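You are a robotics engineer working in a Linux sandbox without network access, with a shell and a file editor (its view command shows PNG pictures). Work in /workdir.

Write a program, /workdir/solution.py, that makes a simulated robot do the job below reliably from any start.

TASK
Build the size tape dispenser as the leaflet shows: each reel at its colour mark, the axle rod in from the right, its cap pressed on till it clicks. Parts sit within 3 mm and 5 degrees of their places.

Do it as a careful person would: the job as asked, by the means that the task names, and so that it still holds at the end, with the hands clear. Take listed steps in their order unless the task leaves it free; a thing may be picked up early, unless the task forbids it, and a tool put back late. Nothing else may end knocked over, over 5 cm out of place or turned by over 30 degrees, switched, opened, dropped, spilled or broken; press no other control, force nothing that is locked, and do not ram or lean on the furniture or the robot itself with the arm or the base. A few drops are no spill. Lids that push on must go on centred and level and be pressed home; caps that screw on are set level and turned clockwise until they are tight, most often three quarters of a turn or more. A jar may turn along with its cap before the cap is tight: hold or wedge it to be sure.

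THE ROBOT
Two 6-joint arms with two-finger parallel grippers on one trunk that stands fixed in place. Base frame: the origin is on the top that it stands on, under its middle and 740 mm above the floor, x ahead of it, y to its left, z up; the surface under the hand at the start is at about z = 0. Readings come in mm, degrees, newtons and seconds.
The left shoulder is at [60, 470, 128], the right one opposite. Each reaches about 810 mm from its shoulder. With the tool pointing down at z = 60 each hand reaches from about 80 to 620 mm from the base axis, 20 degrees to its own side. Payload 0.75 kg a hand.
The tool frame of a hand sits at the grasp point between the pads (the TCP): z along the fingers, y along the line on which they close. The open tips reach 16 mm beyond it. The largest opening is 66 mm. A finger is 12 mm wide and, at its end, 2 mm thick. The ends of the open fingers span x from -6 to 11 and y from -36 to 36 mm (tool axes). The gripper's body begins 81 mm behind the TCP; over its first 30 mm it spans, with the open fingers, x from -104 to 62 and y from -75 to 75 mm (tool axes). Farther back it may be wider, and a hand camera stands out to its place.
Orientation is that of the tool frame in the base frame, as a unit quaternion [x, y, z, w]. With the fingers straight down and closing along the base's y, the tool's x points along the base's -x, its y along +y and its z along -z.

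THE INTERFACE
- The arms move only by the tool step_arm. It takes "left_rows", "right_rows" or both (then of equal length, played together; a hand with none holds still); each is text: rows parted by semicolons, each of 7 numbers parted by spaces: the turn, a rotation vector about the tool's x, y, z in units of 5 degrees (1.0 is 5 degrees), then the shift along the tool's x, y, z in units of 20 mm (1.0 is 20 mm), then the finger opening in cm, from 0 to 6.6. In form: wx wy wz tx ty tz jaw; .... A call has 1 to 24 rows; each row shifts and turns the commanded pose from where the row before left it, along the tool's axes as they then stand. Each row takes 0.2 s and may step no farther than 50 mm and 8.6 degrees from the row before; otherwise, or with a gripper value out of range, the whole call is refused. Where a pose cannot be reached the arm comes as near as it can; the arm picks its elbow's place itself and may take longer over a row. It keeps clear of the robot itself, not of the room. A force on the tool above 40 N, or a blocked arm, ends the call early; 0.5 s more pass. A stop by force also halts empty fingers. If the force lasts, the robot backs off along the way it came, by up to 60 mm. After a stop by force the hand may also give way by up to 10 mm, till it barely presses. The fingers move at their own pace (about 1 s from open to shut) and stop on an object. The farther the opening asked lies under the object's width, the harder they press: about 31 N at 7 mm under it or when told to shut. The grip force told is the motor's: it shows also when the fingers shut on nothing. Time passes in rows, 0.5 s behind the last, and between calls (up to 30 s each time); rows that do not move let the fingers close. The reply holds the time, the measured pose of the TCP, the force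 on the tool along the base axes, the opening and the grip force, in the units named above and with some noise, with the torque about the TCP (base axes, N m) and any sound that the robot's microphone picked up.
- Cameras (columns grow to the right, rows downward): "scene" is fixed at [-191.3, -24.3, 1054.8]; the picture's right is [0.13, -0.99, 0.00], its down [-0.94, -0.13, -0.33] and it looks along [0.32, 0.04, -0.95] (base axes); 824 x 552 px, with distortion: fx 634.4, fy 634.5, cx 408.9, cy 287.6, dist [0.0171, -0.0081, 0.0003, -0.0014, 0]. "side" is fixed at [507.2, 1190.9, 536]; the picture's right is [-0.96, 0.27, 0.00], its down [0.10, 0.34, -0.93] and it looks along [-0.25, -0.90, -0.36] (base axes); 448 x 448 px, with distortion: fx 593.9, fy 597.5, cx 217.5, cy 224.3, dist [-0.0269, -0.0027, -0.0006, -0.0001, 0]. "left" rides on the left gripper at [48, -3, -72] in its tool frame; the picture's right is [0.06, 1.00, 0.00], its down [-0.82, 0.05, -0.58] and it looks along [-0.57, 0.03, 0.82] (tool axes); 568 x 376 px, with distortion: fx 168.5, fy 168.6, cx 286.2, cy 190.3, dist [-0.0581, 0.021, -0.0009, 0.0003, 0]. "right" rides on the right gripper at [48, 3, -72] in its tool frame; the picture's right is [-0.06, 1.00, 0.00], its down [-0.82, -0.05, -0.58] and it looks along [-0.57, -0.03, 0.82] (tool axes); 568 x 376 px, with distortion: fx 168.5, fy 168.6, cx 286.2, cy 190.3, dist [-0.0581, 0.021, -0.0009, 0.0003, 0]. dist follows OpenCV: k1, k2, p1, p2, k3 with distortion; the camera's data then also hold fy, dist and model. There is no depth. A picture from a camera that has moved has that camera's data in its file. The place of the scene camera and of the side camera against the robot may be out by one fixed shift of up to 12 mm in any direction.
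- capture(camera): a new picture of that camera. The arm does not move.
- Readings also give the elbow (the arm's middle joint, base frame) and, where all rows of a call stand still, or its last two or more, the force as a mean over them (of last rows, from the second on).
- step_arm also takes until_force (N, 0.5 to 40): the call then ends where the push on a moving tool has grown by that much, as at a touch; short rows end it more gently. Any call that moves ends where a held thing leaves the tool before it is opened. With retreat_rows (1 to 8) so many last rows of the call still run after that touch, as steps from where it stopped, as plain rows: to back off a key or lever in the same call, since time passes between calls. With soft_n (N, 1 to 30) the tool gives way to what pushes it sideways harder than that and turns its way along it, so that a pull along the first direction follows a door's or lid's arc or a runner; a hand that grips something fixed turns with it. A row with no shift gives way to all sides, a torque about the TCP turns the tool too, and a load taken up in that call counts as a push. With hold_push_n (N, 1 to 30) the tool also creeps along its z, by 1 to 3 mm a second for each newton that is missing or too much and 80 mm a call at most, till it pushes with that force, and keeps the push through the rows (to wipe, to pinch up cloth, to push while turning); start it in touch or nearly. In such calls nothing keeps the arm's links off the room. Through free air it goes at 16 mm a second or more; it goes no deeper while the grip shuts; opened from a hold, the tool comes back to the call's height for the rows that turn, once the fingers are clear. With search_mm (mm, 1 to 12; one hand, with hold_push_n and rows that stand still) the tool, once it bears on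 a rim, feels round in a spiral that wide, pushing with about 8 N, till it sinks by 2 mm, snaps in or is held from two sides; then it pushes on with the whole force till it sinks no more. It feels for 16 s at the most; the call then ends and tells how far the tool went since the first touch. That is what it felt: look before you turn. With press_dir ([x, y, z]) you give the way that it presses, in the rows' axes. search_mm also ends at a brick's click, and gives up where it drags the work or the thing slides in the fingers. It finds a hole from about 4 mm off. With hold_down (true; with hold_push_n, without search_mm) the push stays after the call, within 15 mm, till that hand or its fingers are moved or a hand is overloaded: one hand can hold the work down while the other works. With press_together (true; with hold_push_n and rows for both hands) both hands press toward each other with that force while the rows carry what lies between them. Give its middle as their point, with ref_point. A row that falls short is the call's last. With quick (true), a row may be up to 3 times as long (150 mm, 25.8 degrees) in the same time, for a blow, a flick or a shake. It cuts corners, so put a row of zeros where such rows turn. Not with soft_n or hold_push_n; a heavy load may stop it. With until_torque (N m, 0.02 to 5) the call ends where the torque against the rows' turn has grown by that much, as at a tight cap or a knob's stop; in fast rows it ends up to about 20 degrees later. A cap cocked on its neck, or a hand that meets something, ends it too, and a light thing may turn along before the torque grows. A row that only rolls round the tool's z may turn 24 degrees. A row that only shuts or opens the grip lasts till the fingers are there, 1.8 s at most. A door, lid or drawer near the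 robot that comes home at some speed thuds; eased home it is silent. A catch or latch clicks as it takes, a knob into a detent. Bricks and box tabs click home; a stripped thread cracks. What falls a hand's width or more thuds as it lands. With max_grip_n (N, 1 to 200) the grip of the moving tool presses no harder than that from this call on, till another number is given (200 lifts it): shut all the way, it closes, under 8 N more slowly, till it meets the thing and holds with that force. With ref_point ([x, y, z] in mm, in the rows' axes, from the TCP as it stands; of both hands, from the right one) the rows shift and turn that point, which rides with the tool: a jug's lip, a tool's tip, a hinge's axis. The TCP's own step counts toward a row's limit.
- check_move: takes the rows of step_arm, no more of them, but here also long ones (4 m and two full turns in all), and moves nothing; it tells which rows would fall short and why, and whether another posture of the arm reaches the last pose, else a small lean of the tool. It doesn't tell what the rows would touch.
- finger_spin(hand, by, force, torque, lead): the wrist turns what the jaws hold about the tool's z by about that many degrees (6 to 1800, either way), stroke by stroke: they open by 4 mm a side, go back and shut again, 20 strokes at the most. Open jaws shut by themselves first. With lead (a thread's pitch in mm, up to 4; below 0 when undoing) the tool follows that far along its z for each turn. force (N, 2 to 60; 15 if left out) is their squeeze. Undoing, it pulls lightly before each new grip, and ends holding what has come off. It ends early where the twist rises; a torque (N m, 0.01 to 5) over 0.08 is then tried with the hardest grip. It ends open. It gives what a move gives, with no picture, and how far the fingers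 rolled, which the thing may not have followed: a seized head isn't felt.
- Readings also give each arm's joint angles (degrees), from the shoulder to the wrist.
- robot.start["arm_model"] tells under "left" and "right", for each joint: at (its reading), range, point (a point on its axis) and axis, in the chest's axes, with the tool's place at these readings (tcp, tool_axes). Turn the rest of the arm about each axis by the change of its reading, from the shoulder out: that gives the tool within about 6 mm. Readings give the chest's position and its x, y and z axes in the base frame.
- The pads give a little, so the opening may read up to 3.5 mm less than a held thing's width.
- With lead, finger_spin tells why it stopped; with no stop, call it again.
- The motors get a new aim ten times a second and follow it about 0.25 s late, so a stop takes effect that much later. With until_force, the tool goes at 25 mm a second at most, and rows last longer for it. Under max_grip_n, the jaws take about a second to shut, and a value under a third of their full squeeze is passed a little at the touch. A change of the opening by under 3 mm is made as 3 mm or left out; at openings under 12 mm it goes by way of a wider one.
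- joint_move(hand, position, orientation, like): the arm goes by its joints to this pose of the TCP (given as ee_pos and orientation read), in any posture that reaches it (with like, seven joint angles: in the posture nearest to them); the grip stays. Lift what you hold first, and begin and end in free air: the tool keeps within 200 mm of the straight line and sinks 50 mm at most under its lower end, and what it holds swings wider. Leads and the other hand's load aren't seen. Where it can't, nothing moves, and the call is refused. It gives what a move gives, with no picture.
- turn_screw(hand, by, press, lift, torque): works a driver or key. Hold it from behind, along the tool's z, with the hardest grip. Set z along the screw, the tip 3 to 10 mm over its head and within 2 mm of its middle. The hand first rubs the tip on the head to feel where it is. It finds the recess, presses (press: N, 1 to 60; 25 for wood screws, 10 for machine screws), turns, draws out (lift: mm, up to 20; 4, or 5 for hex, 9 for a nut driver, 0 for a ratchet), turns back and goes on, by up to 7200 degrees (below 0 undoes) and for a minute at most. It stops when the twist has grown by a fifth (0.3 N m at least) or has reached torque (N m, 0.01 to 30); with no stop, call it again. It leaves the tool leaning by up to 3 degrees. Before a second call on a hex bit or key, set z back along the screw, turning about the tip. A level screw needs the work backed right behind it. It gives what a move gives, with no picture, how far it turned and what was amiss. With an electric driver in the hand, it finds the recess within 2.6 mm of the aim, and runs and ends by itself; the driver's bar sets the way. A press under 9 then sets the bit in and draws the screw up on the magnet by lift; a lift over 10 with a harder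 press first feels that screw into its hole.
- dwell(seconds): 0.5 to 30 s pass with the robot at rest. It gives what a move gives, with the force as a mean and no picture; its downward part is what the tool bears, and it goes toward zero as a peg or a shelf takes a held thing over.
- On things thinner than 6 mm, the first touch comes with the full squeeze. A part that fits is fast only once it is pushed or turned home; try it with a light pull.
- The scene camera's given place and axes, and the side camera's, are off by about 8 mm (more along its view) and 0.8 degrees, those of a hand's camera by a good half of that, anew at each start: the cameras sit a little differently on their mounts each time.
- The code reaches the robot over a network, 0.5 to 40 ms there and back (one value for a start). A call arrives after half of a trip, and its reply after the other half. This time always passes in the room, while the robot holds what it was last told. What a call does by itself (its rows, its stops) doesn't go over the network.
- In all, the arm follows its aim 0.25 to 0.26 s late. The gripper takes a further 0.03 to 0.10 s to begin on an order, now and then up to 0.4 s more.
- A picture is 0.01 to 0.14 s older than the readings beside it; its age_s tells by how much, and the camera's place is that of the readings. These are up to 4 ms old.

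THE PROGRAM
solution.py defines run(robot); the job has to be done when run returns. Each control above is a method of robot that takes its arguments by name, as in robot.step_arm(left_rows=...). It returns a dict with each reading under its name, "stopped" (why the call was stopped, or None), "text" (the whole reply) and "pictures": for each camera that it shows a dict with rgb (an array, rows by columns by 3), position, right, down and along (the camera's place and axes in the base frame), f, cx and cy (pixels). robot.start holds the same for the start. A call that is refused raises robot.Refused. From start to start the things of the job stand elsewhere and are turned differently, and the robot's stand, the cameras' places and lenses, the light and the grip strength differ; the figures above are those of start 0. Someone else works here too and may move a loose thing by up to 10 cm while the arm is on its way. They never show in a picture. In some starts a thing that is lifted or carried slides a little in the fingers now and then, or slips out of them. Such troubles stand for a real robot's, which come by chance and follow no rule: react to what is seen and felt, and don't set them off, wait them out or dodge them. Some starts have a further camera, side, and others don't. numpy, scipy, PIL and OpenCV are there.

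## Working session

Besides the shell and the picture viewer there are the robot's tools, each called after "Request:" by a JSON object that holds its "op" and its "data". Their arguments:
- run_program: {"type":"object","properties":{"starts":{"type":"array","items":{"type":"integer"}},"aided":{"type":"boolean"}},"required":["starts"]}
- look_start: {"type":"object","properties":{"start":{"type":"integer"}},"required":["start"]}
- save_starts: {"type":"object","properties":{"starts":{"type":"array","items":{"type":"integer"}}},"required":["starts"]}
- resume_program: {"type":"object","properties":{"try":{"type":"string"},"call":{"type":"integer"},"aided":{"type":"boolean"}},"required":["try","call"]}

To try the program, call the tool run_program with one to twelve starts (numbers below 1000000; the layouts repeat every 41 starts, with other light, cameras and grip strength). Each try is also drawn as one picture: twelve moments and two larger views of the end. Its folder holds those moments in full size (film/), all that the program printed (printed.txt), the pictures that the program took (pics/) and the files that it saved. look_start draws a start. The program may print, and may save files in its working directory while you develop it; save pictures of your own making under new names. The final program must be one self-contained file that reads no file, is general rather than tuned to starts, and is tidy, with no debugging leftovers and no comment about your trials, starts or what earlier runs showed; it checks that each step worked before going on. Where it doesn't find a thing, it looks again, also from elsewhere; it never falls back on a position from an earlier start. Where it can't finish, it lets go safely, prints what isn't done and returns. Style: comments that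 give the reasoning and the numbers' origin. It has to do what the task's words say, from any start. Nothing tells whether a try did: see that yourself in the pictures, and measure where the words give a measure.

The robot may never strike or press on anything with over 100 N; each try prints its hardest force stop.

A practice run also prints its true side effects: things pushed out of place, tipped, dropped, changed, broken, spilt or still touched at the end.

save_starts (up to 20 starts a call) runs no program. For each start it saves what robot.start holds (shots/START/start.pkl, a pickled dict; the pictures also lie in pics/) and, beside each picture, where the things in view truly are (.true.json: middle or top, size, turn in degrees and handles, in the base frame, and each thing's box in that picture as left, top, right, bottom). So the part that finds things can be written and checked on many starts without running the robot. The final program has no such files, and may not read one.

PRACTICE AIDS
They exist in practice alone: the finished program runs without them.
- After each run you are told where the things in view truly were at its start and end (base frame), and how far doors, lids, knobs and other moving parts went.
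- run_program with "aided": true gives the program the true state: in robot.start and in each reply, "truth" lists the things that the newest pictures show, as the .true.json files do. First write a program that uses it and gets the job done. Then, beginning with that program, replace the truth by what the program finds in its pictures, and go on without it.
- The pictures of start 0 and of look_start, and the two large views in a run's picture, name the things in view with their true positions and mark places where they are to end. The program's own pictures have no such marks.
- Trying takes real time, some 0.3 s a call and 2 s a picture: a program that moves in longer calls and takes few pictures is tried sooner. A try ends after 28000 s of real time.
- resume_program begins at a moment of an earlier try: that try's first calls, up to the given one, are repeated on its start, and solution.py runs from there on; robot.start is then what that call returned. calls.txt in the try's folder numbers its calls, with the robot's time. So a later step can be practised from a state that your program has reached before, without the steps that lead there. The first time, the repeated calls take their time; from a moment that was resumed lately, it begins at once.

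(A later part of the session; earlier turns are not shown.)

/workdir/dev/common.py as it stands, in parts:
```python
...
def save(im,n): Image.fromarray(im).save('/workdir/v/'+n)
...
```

View /workdir/runs/044_start124/film.png

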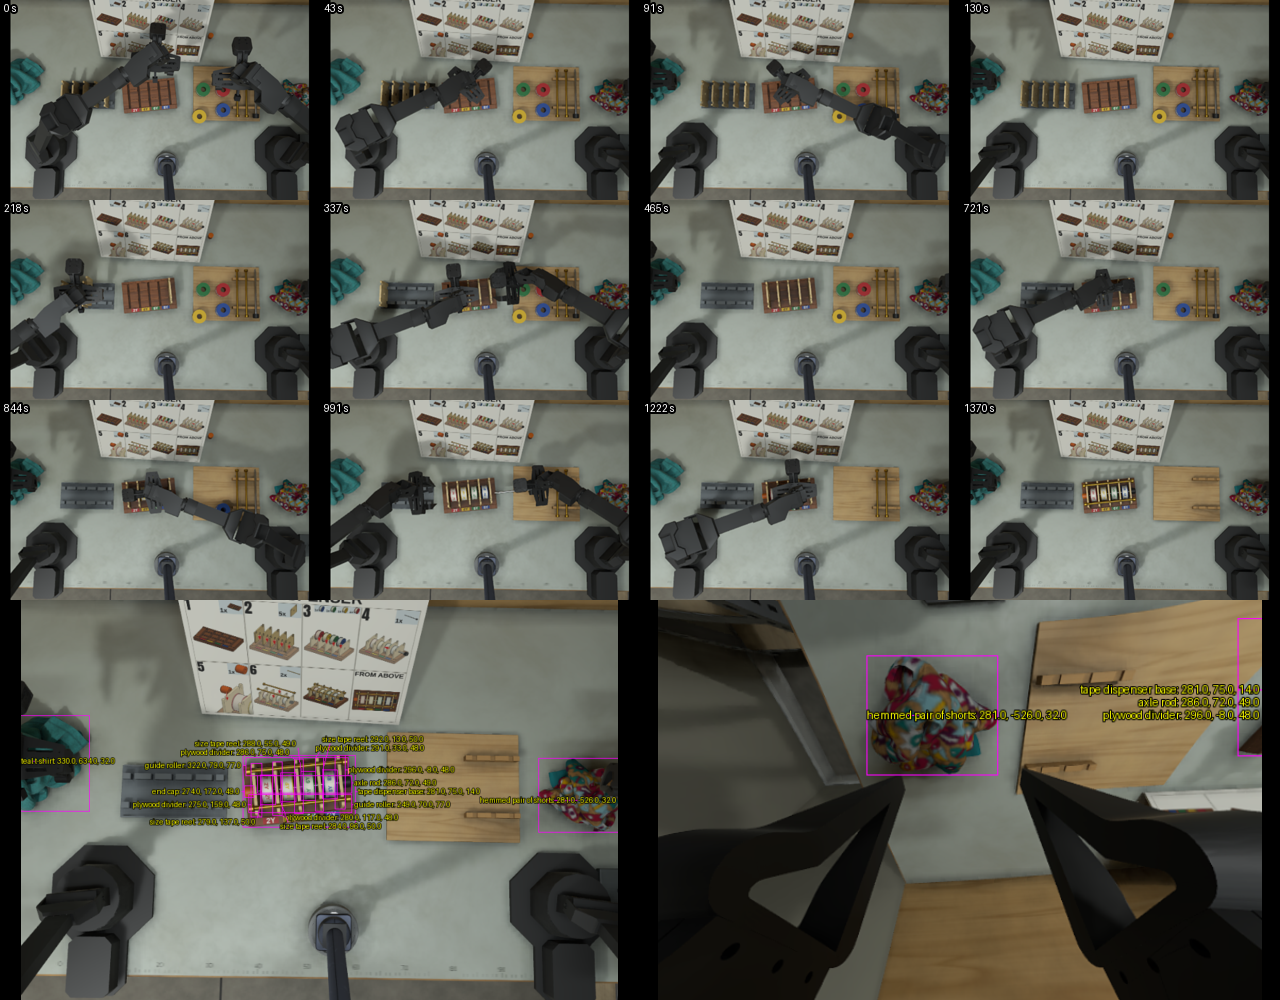

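```bash
cd /workdir && ls runs/044_start124/pics | wc -l; ls runs/044_start124/pics | grep -v json | tr '\n' ' ' | cut -c1-6000; echo; ls runs/044_start124/film; cat runs/044_start124/pics/$(ls runs/044_start124/pics | grep json | sed -n 20p)
```

```text
276
000_left.png 000_right.png 000_scene.png 000_side.png 008_scene.png 012_left.png 016_left.png 020_left.png 024_left.png 028_left.png 031_left.png 035_left.png 039_left.png 045_right.png 049_right.png 053_right.png 057_right.png 061_right.png 064_right.png 068_right.png 072_right.png 075_scene.png 076_scene.png 081_left.png 094_left.png 098_right.png 113_left.png 118_left.png 132_left.png 135_right.png 150_left.png 154_left.png 167_left.png 171_right.png 185_left.png 188_right.png 205_left.png 209_left.png 222_left.png 226_right.png 242_left.png 246_left.png 259_left.png 262_right.png 276_left.png 281_right.png 291_right.png 297_scene.png 300_right.png 303_right.png 306_right.png 309_right.png 315_left.png 320_right.png 329_right.png 334_right.png 349_left.png 357_left.png 363_left.png 373_left.png 386_left.png 391_left.png 404_left.png 408_left.png 425_left.png 429_left.png 444_left.png 448_left.png 456_left.png 463_left.png 473_left.png 486_left.png 491_left.png 509_left.png 513_left.png 528_left.png 534_right.png 544_right.png 551_right.png 560_right.png 572_right.png 578_right.png 593_right.png 597_right.png 611_right.png 616_right.png 624_right.png 630_right.png 639_right.png 650_right.png 655_right.png 666_right.png 670_right.png 684_left.png 689_right.png 694_left.png 696_right.png 699_left.png 701_right.png 704_left.png 706_right.png 709_left.png 711_right.png 714_left.png 716_right.png 719_left.png 721_right.png 730_left.png 732_right.png 737_left.png 740_left.png 743_left.png 746_left.png 749_left.png 756_right.png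 759_right.png 763_right.png 772_right.png 778_right.png 794_left.png 803_left.png 813_right.png 817_left.png 822_left.png 829_left.png 838_left.png 841_left.png 844_left.png 848_left.png 851_left.png 856_right.png 869_right.png 879_right.png 885_left.png 899_left.png 904_right.png 916_right.png 935_right.png 

00_0s.png
01_43s.png
02_91s.png
03_130s.png
04_218s.png
05_337s.png
06_465s.png
07_721s.png
08_844s.png
09_991s.png
10_1222s.png
11_1370s.png
{"position": [261.1, -23.2, 165.1], "right": [-0.9708, 0.2289, 0.0723], "down": [0.2396, 0.9418, 0.2359], "along": [-0.0141, 0.2463, -0.9691], "f": 168.5, "cx": 286.2, "cy": 190.3, "fy": 168.6, "dist": [-0.0581, 0.021, -0.0009, 0.0003, 0], "model": "radial", "age_s": 0.134}
```

View /workdir/runs/044_start81/film.png

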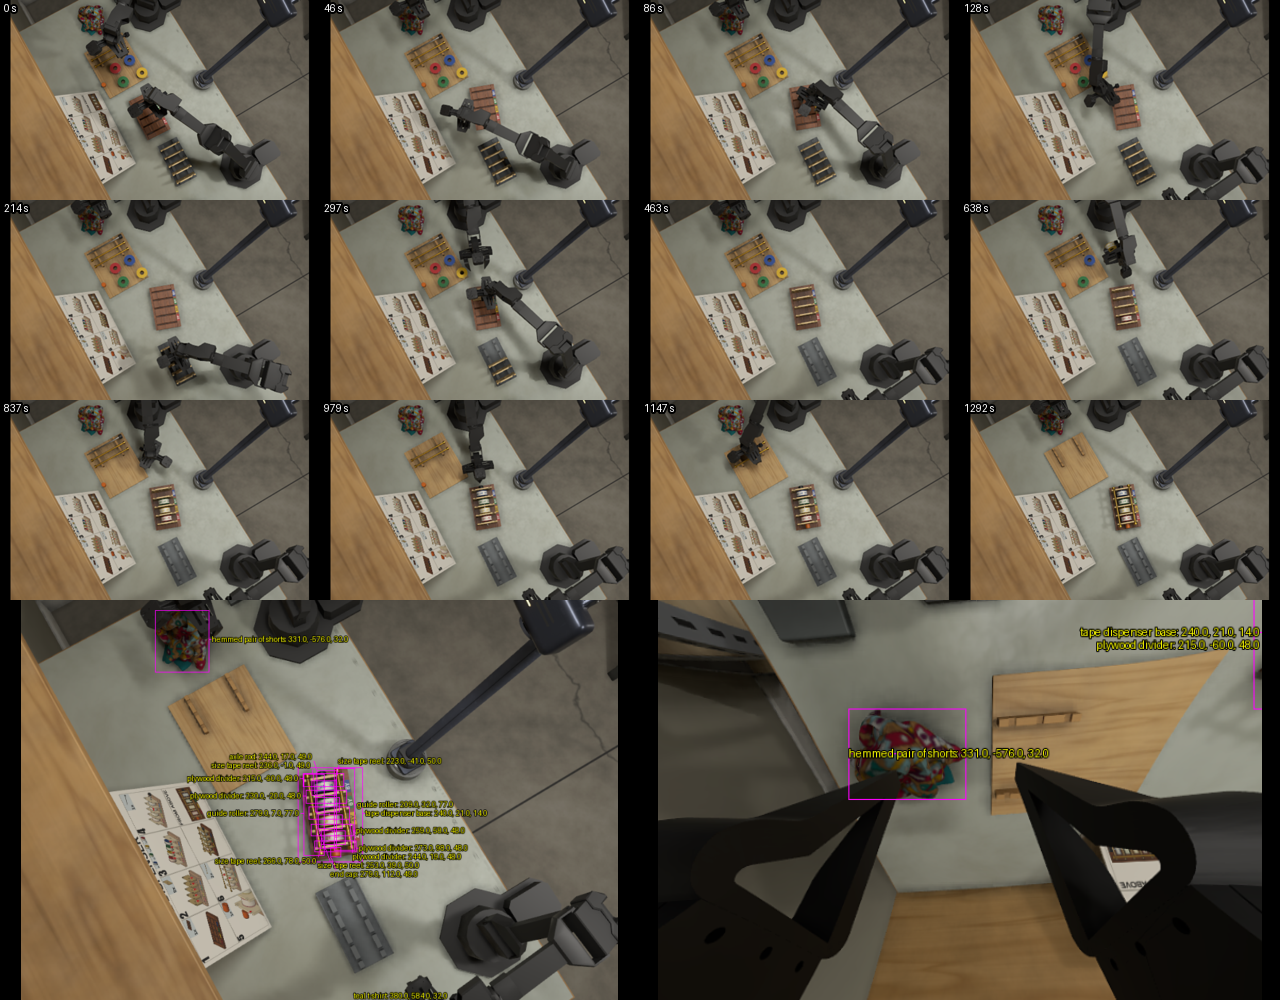

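View /workdir/runs/044_start114/film.png

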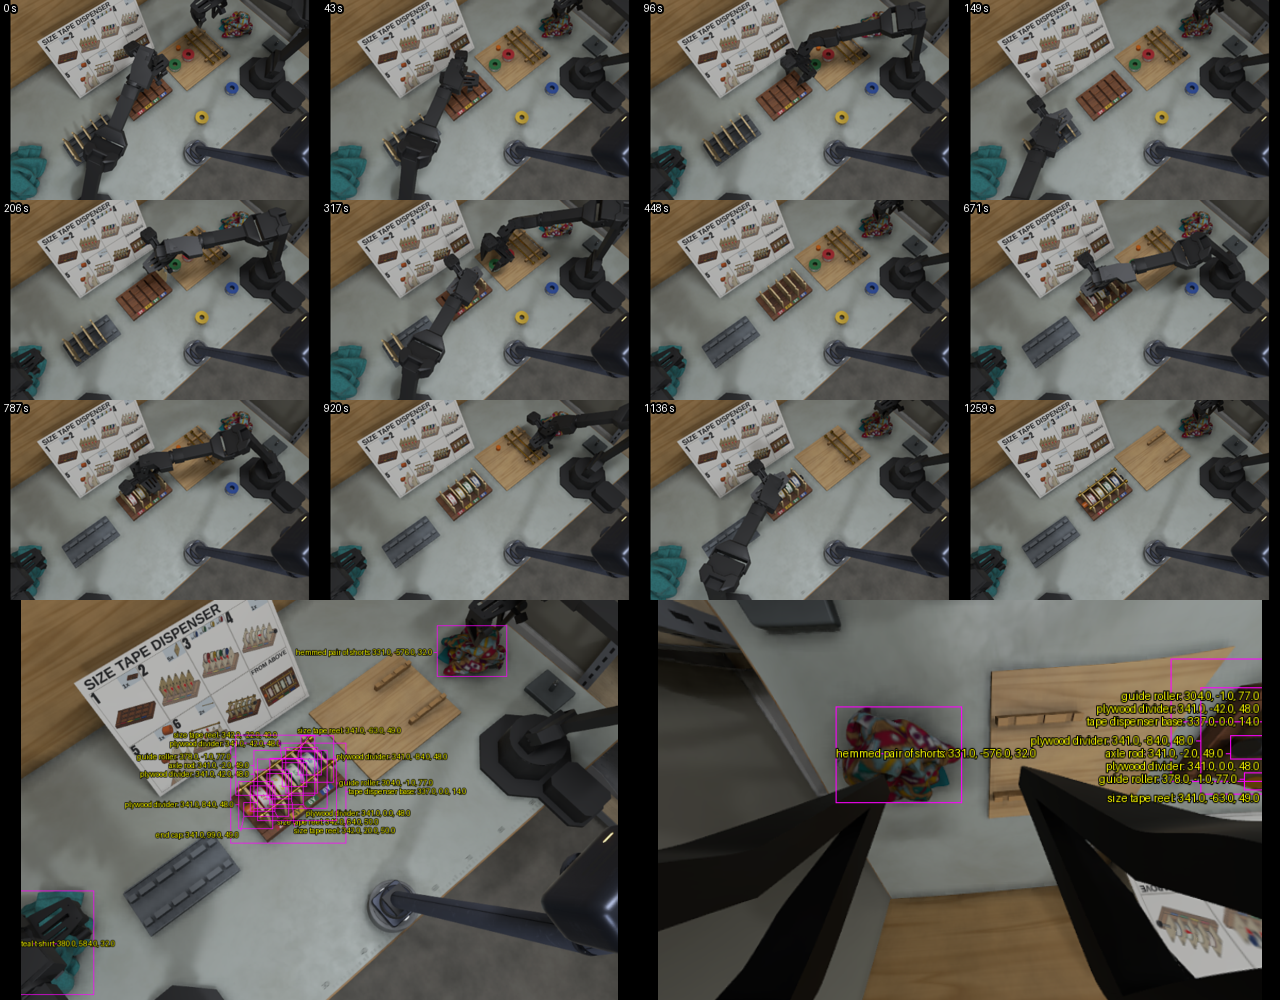

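View /workdir/runs/044_start119/film.png

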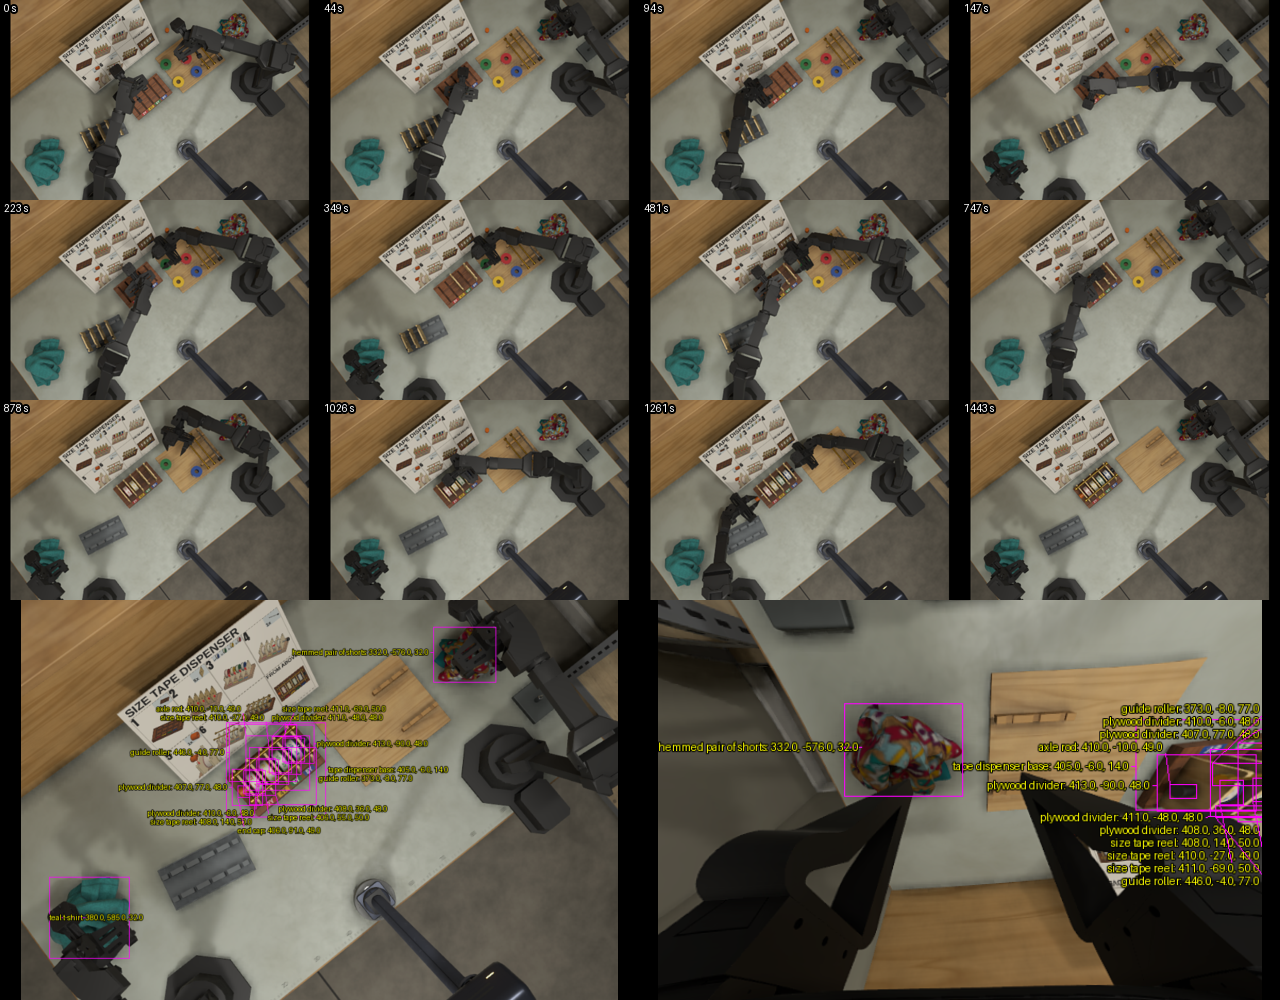

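```bash
cd /workdir && cat > /tmp/mont.py <<'EOF'
import sys,glob,os
from PIL import Image,ImageDraw
run,lo,hi,out=sys.argv[1],int(sys.argv[2]),int(sys.argv[3]),sys.argv[4]
cams=sys.argv[5].split(',') if len(sys.argv)>5 else ['right','scene']
fs=[f for f in sorted(glob.glob(run+'/pics/*.png'),key=lambda f:int(os.path.basename(f).split('_')[0])) if lo<=int(os.path.basename(f).split('_')[0])<=hi and any(c in os.path.basename(f) for c in cams)]
W,H,n=300,199,6
im=Image.new('RGB',(W*n,H*((len(fs)+n-1)//n)))
for i,f in enumerate(fs):
    p=Image.open(f).convert('RGB').resize((W,H));ImageDraw.Draw(p).text((3,3),os.path.basename(f),fill=(255,255,0));im.paste(p,(i%n*W,i//n*H))
im.save(out);print(len(fs))
EOF
python /tmp/mont.py runs/044_start124 285 940 /tmp/m124.png; python /tmp/mont.py runs/044_start114 285 940 /tmp/m114.png
```

```text
46
59
```

View /tmp/m124.png

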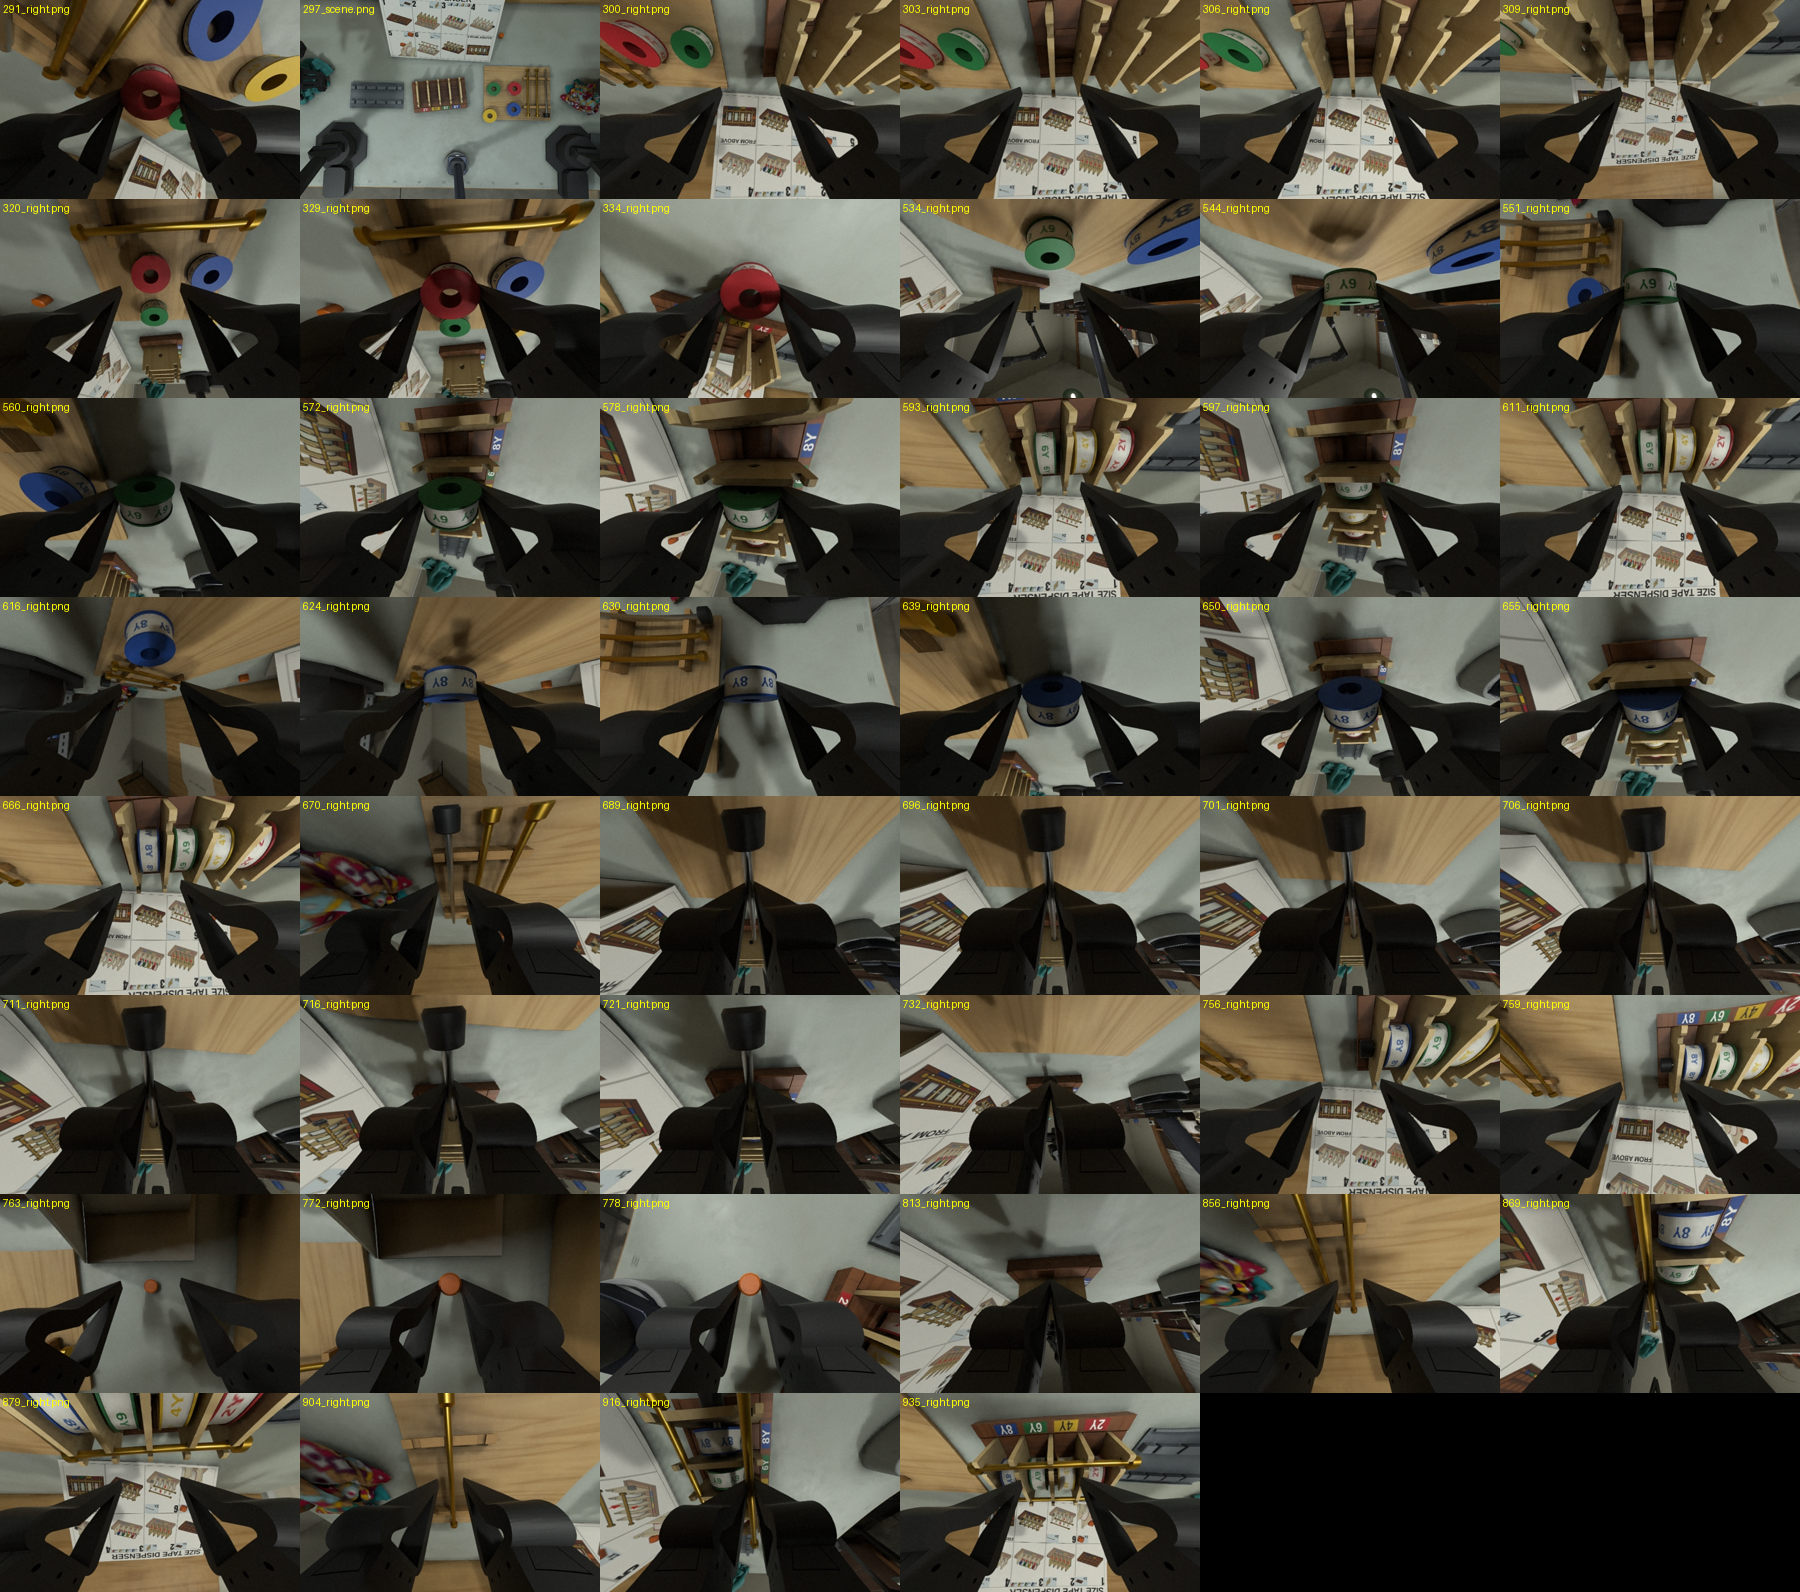

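View /tmp/m114.png

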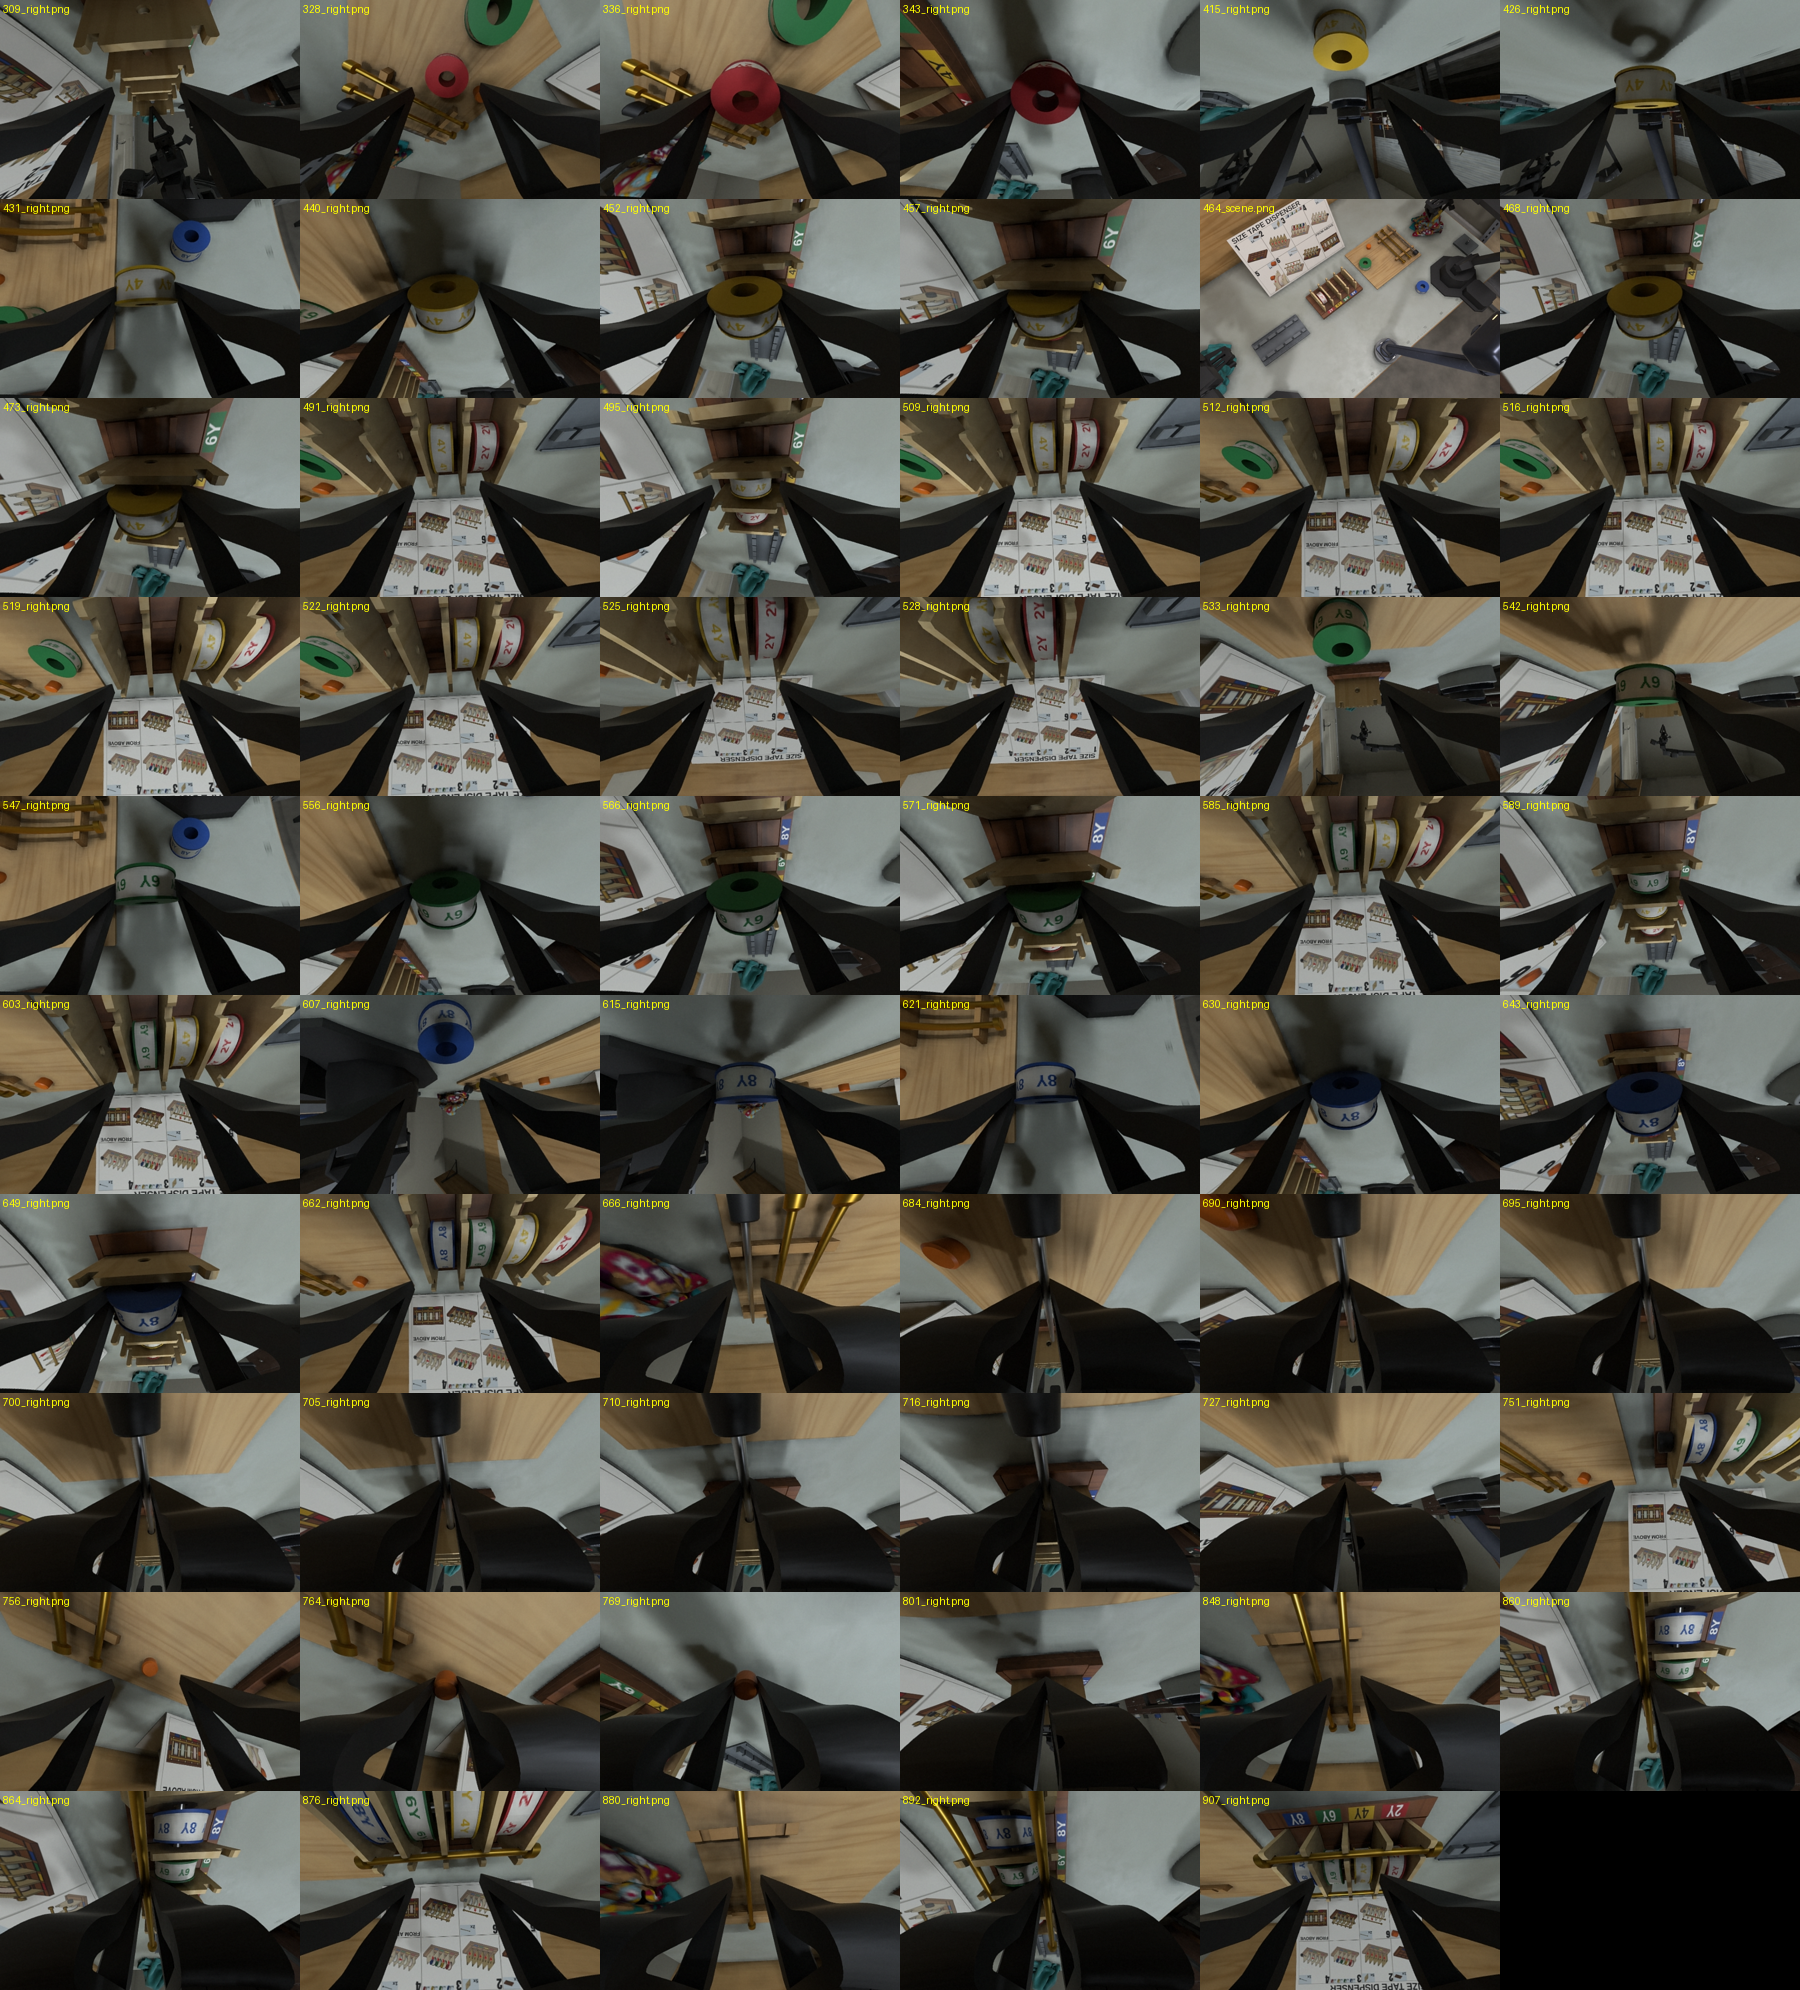

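```bash
cd /workdir && cmp solution.py runs/044_start124/solution.py && echo same-as-tested; python dev/lint.py; awk 'length>120' solution.py | wc -l; grep -nE 'truth|open\(|pickle|\.save\(|imwrite|imread|#dev|note\(|trace\(|checkpoint\(|[Ss]tart [0-9]|trial|earlier run' solution.py; grep -nE '^(import|from) ' solution.py; sed -n 1,30p solution.py
```

```text
same-as-tested
unused def run
0
490:    """Brings the camera and the first body near their fit from far off: random trial poses,
502:    def moves(trials, T):
503:        M = np.tile(np.eye(4), (len(trials), 1, 1))
504:        M[:, :3, :3], M[:, :3, 3] = Rotation.from_rotvec(np.radians(trials[:, 3:])).as_matrix(), trials[:, :3]
507:    def project(trials):
508:        M = inv(moves(trials[:, :6], pic.pivot) @ pic.T) @ moves(trials[:, 6:], main.T)
511:    trials = np.r_[np.zeros((1, 12)), 1.2 * random.normal(size=(tries, 12))] * (sigma > 0)
512:    # The blur matches the spacing of the trials, in pixels.
513:    scatter = np.median(norm(project(trials[1:200] * sigma) - pic.project(points), axis=2))
517:        uv = project(trials * sigma)
521:        score = np.where(pic.shows(uv, 1), np.clip(strength, -0.2, 0.6), 0.05).mean(1) - 0.001 * (trials ** 2).sum(1)
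522:        best = trials[np.argsort(-score)[:40]]
523:        trials = np.r_[best, np.repeat(best, tries // 80, 0)]
524:        trials[40:] += 0.6 * width * random.normal(size=trials[40:].shape) * (sigma > 0)
1315:            missing, bodies = self.trial(pic, part, P, part is not self.rod)
1411:    def trial(self, pic, part, T, far, also=()):
1426:        missing, bodies = self.trial(pic, carrier, T, False, also)
1428:            missing, bodies = best_of([(missing, bodies), self.trial(pic, carrier, T, True, also)])
1430:                self.trial(pic, carrier, T @ shift(y=y), True, also)[0] < missing - 0.1 for y in (-42, 42)):
1449:        fits = [self.trial(pic, cap, T @ turn('z', flip), False)[1][cap] for flip in (0, 180)]
10:from itertools import product
12:import cv2
13:import numpy as np
14:from scipy.optimize import least_squares, linear_sum_assignment
15:from scipy.spatial.transform import Rotation
"""Builds the size tape dispenser in the leaflet's order: five dividers into the base, four reels
at their colour marks, the axle rod in from the right, its cap on the left end, two guide rollers.

The arms are soft and read several millimetres wrong, while the fits are good to about one. So the
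program first calibrates both arms by looking at the base, and then measures each held part and its
place in the same picture, by fitting their shapes to the picture's edges. Each step is checked by
sight; after any trouble, what is lost is sought again and all that was done is checked once more.
"""

from itertools import product

import cv2
import numpy as np
from scipy.optimize import least_squares, linear_sum_assignment
from scipy.spatial.transform import Rotation

# ---------------------------------------------------------------------------
# Poses (4 x 4, mm and degrees)
# ---------------------------------------------------------------------------

norm = np.linalg.norm
inv = np.linalg.inv


def unit(v):
    v = np.asarray(v, float)
    return v / np.maximum(norm(v, axis=-1, keepdims=True), 1e-9)


def pose(position=(0, 0, 0), axes=None):
```

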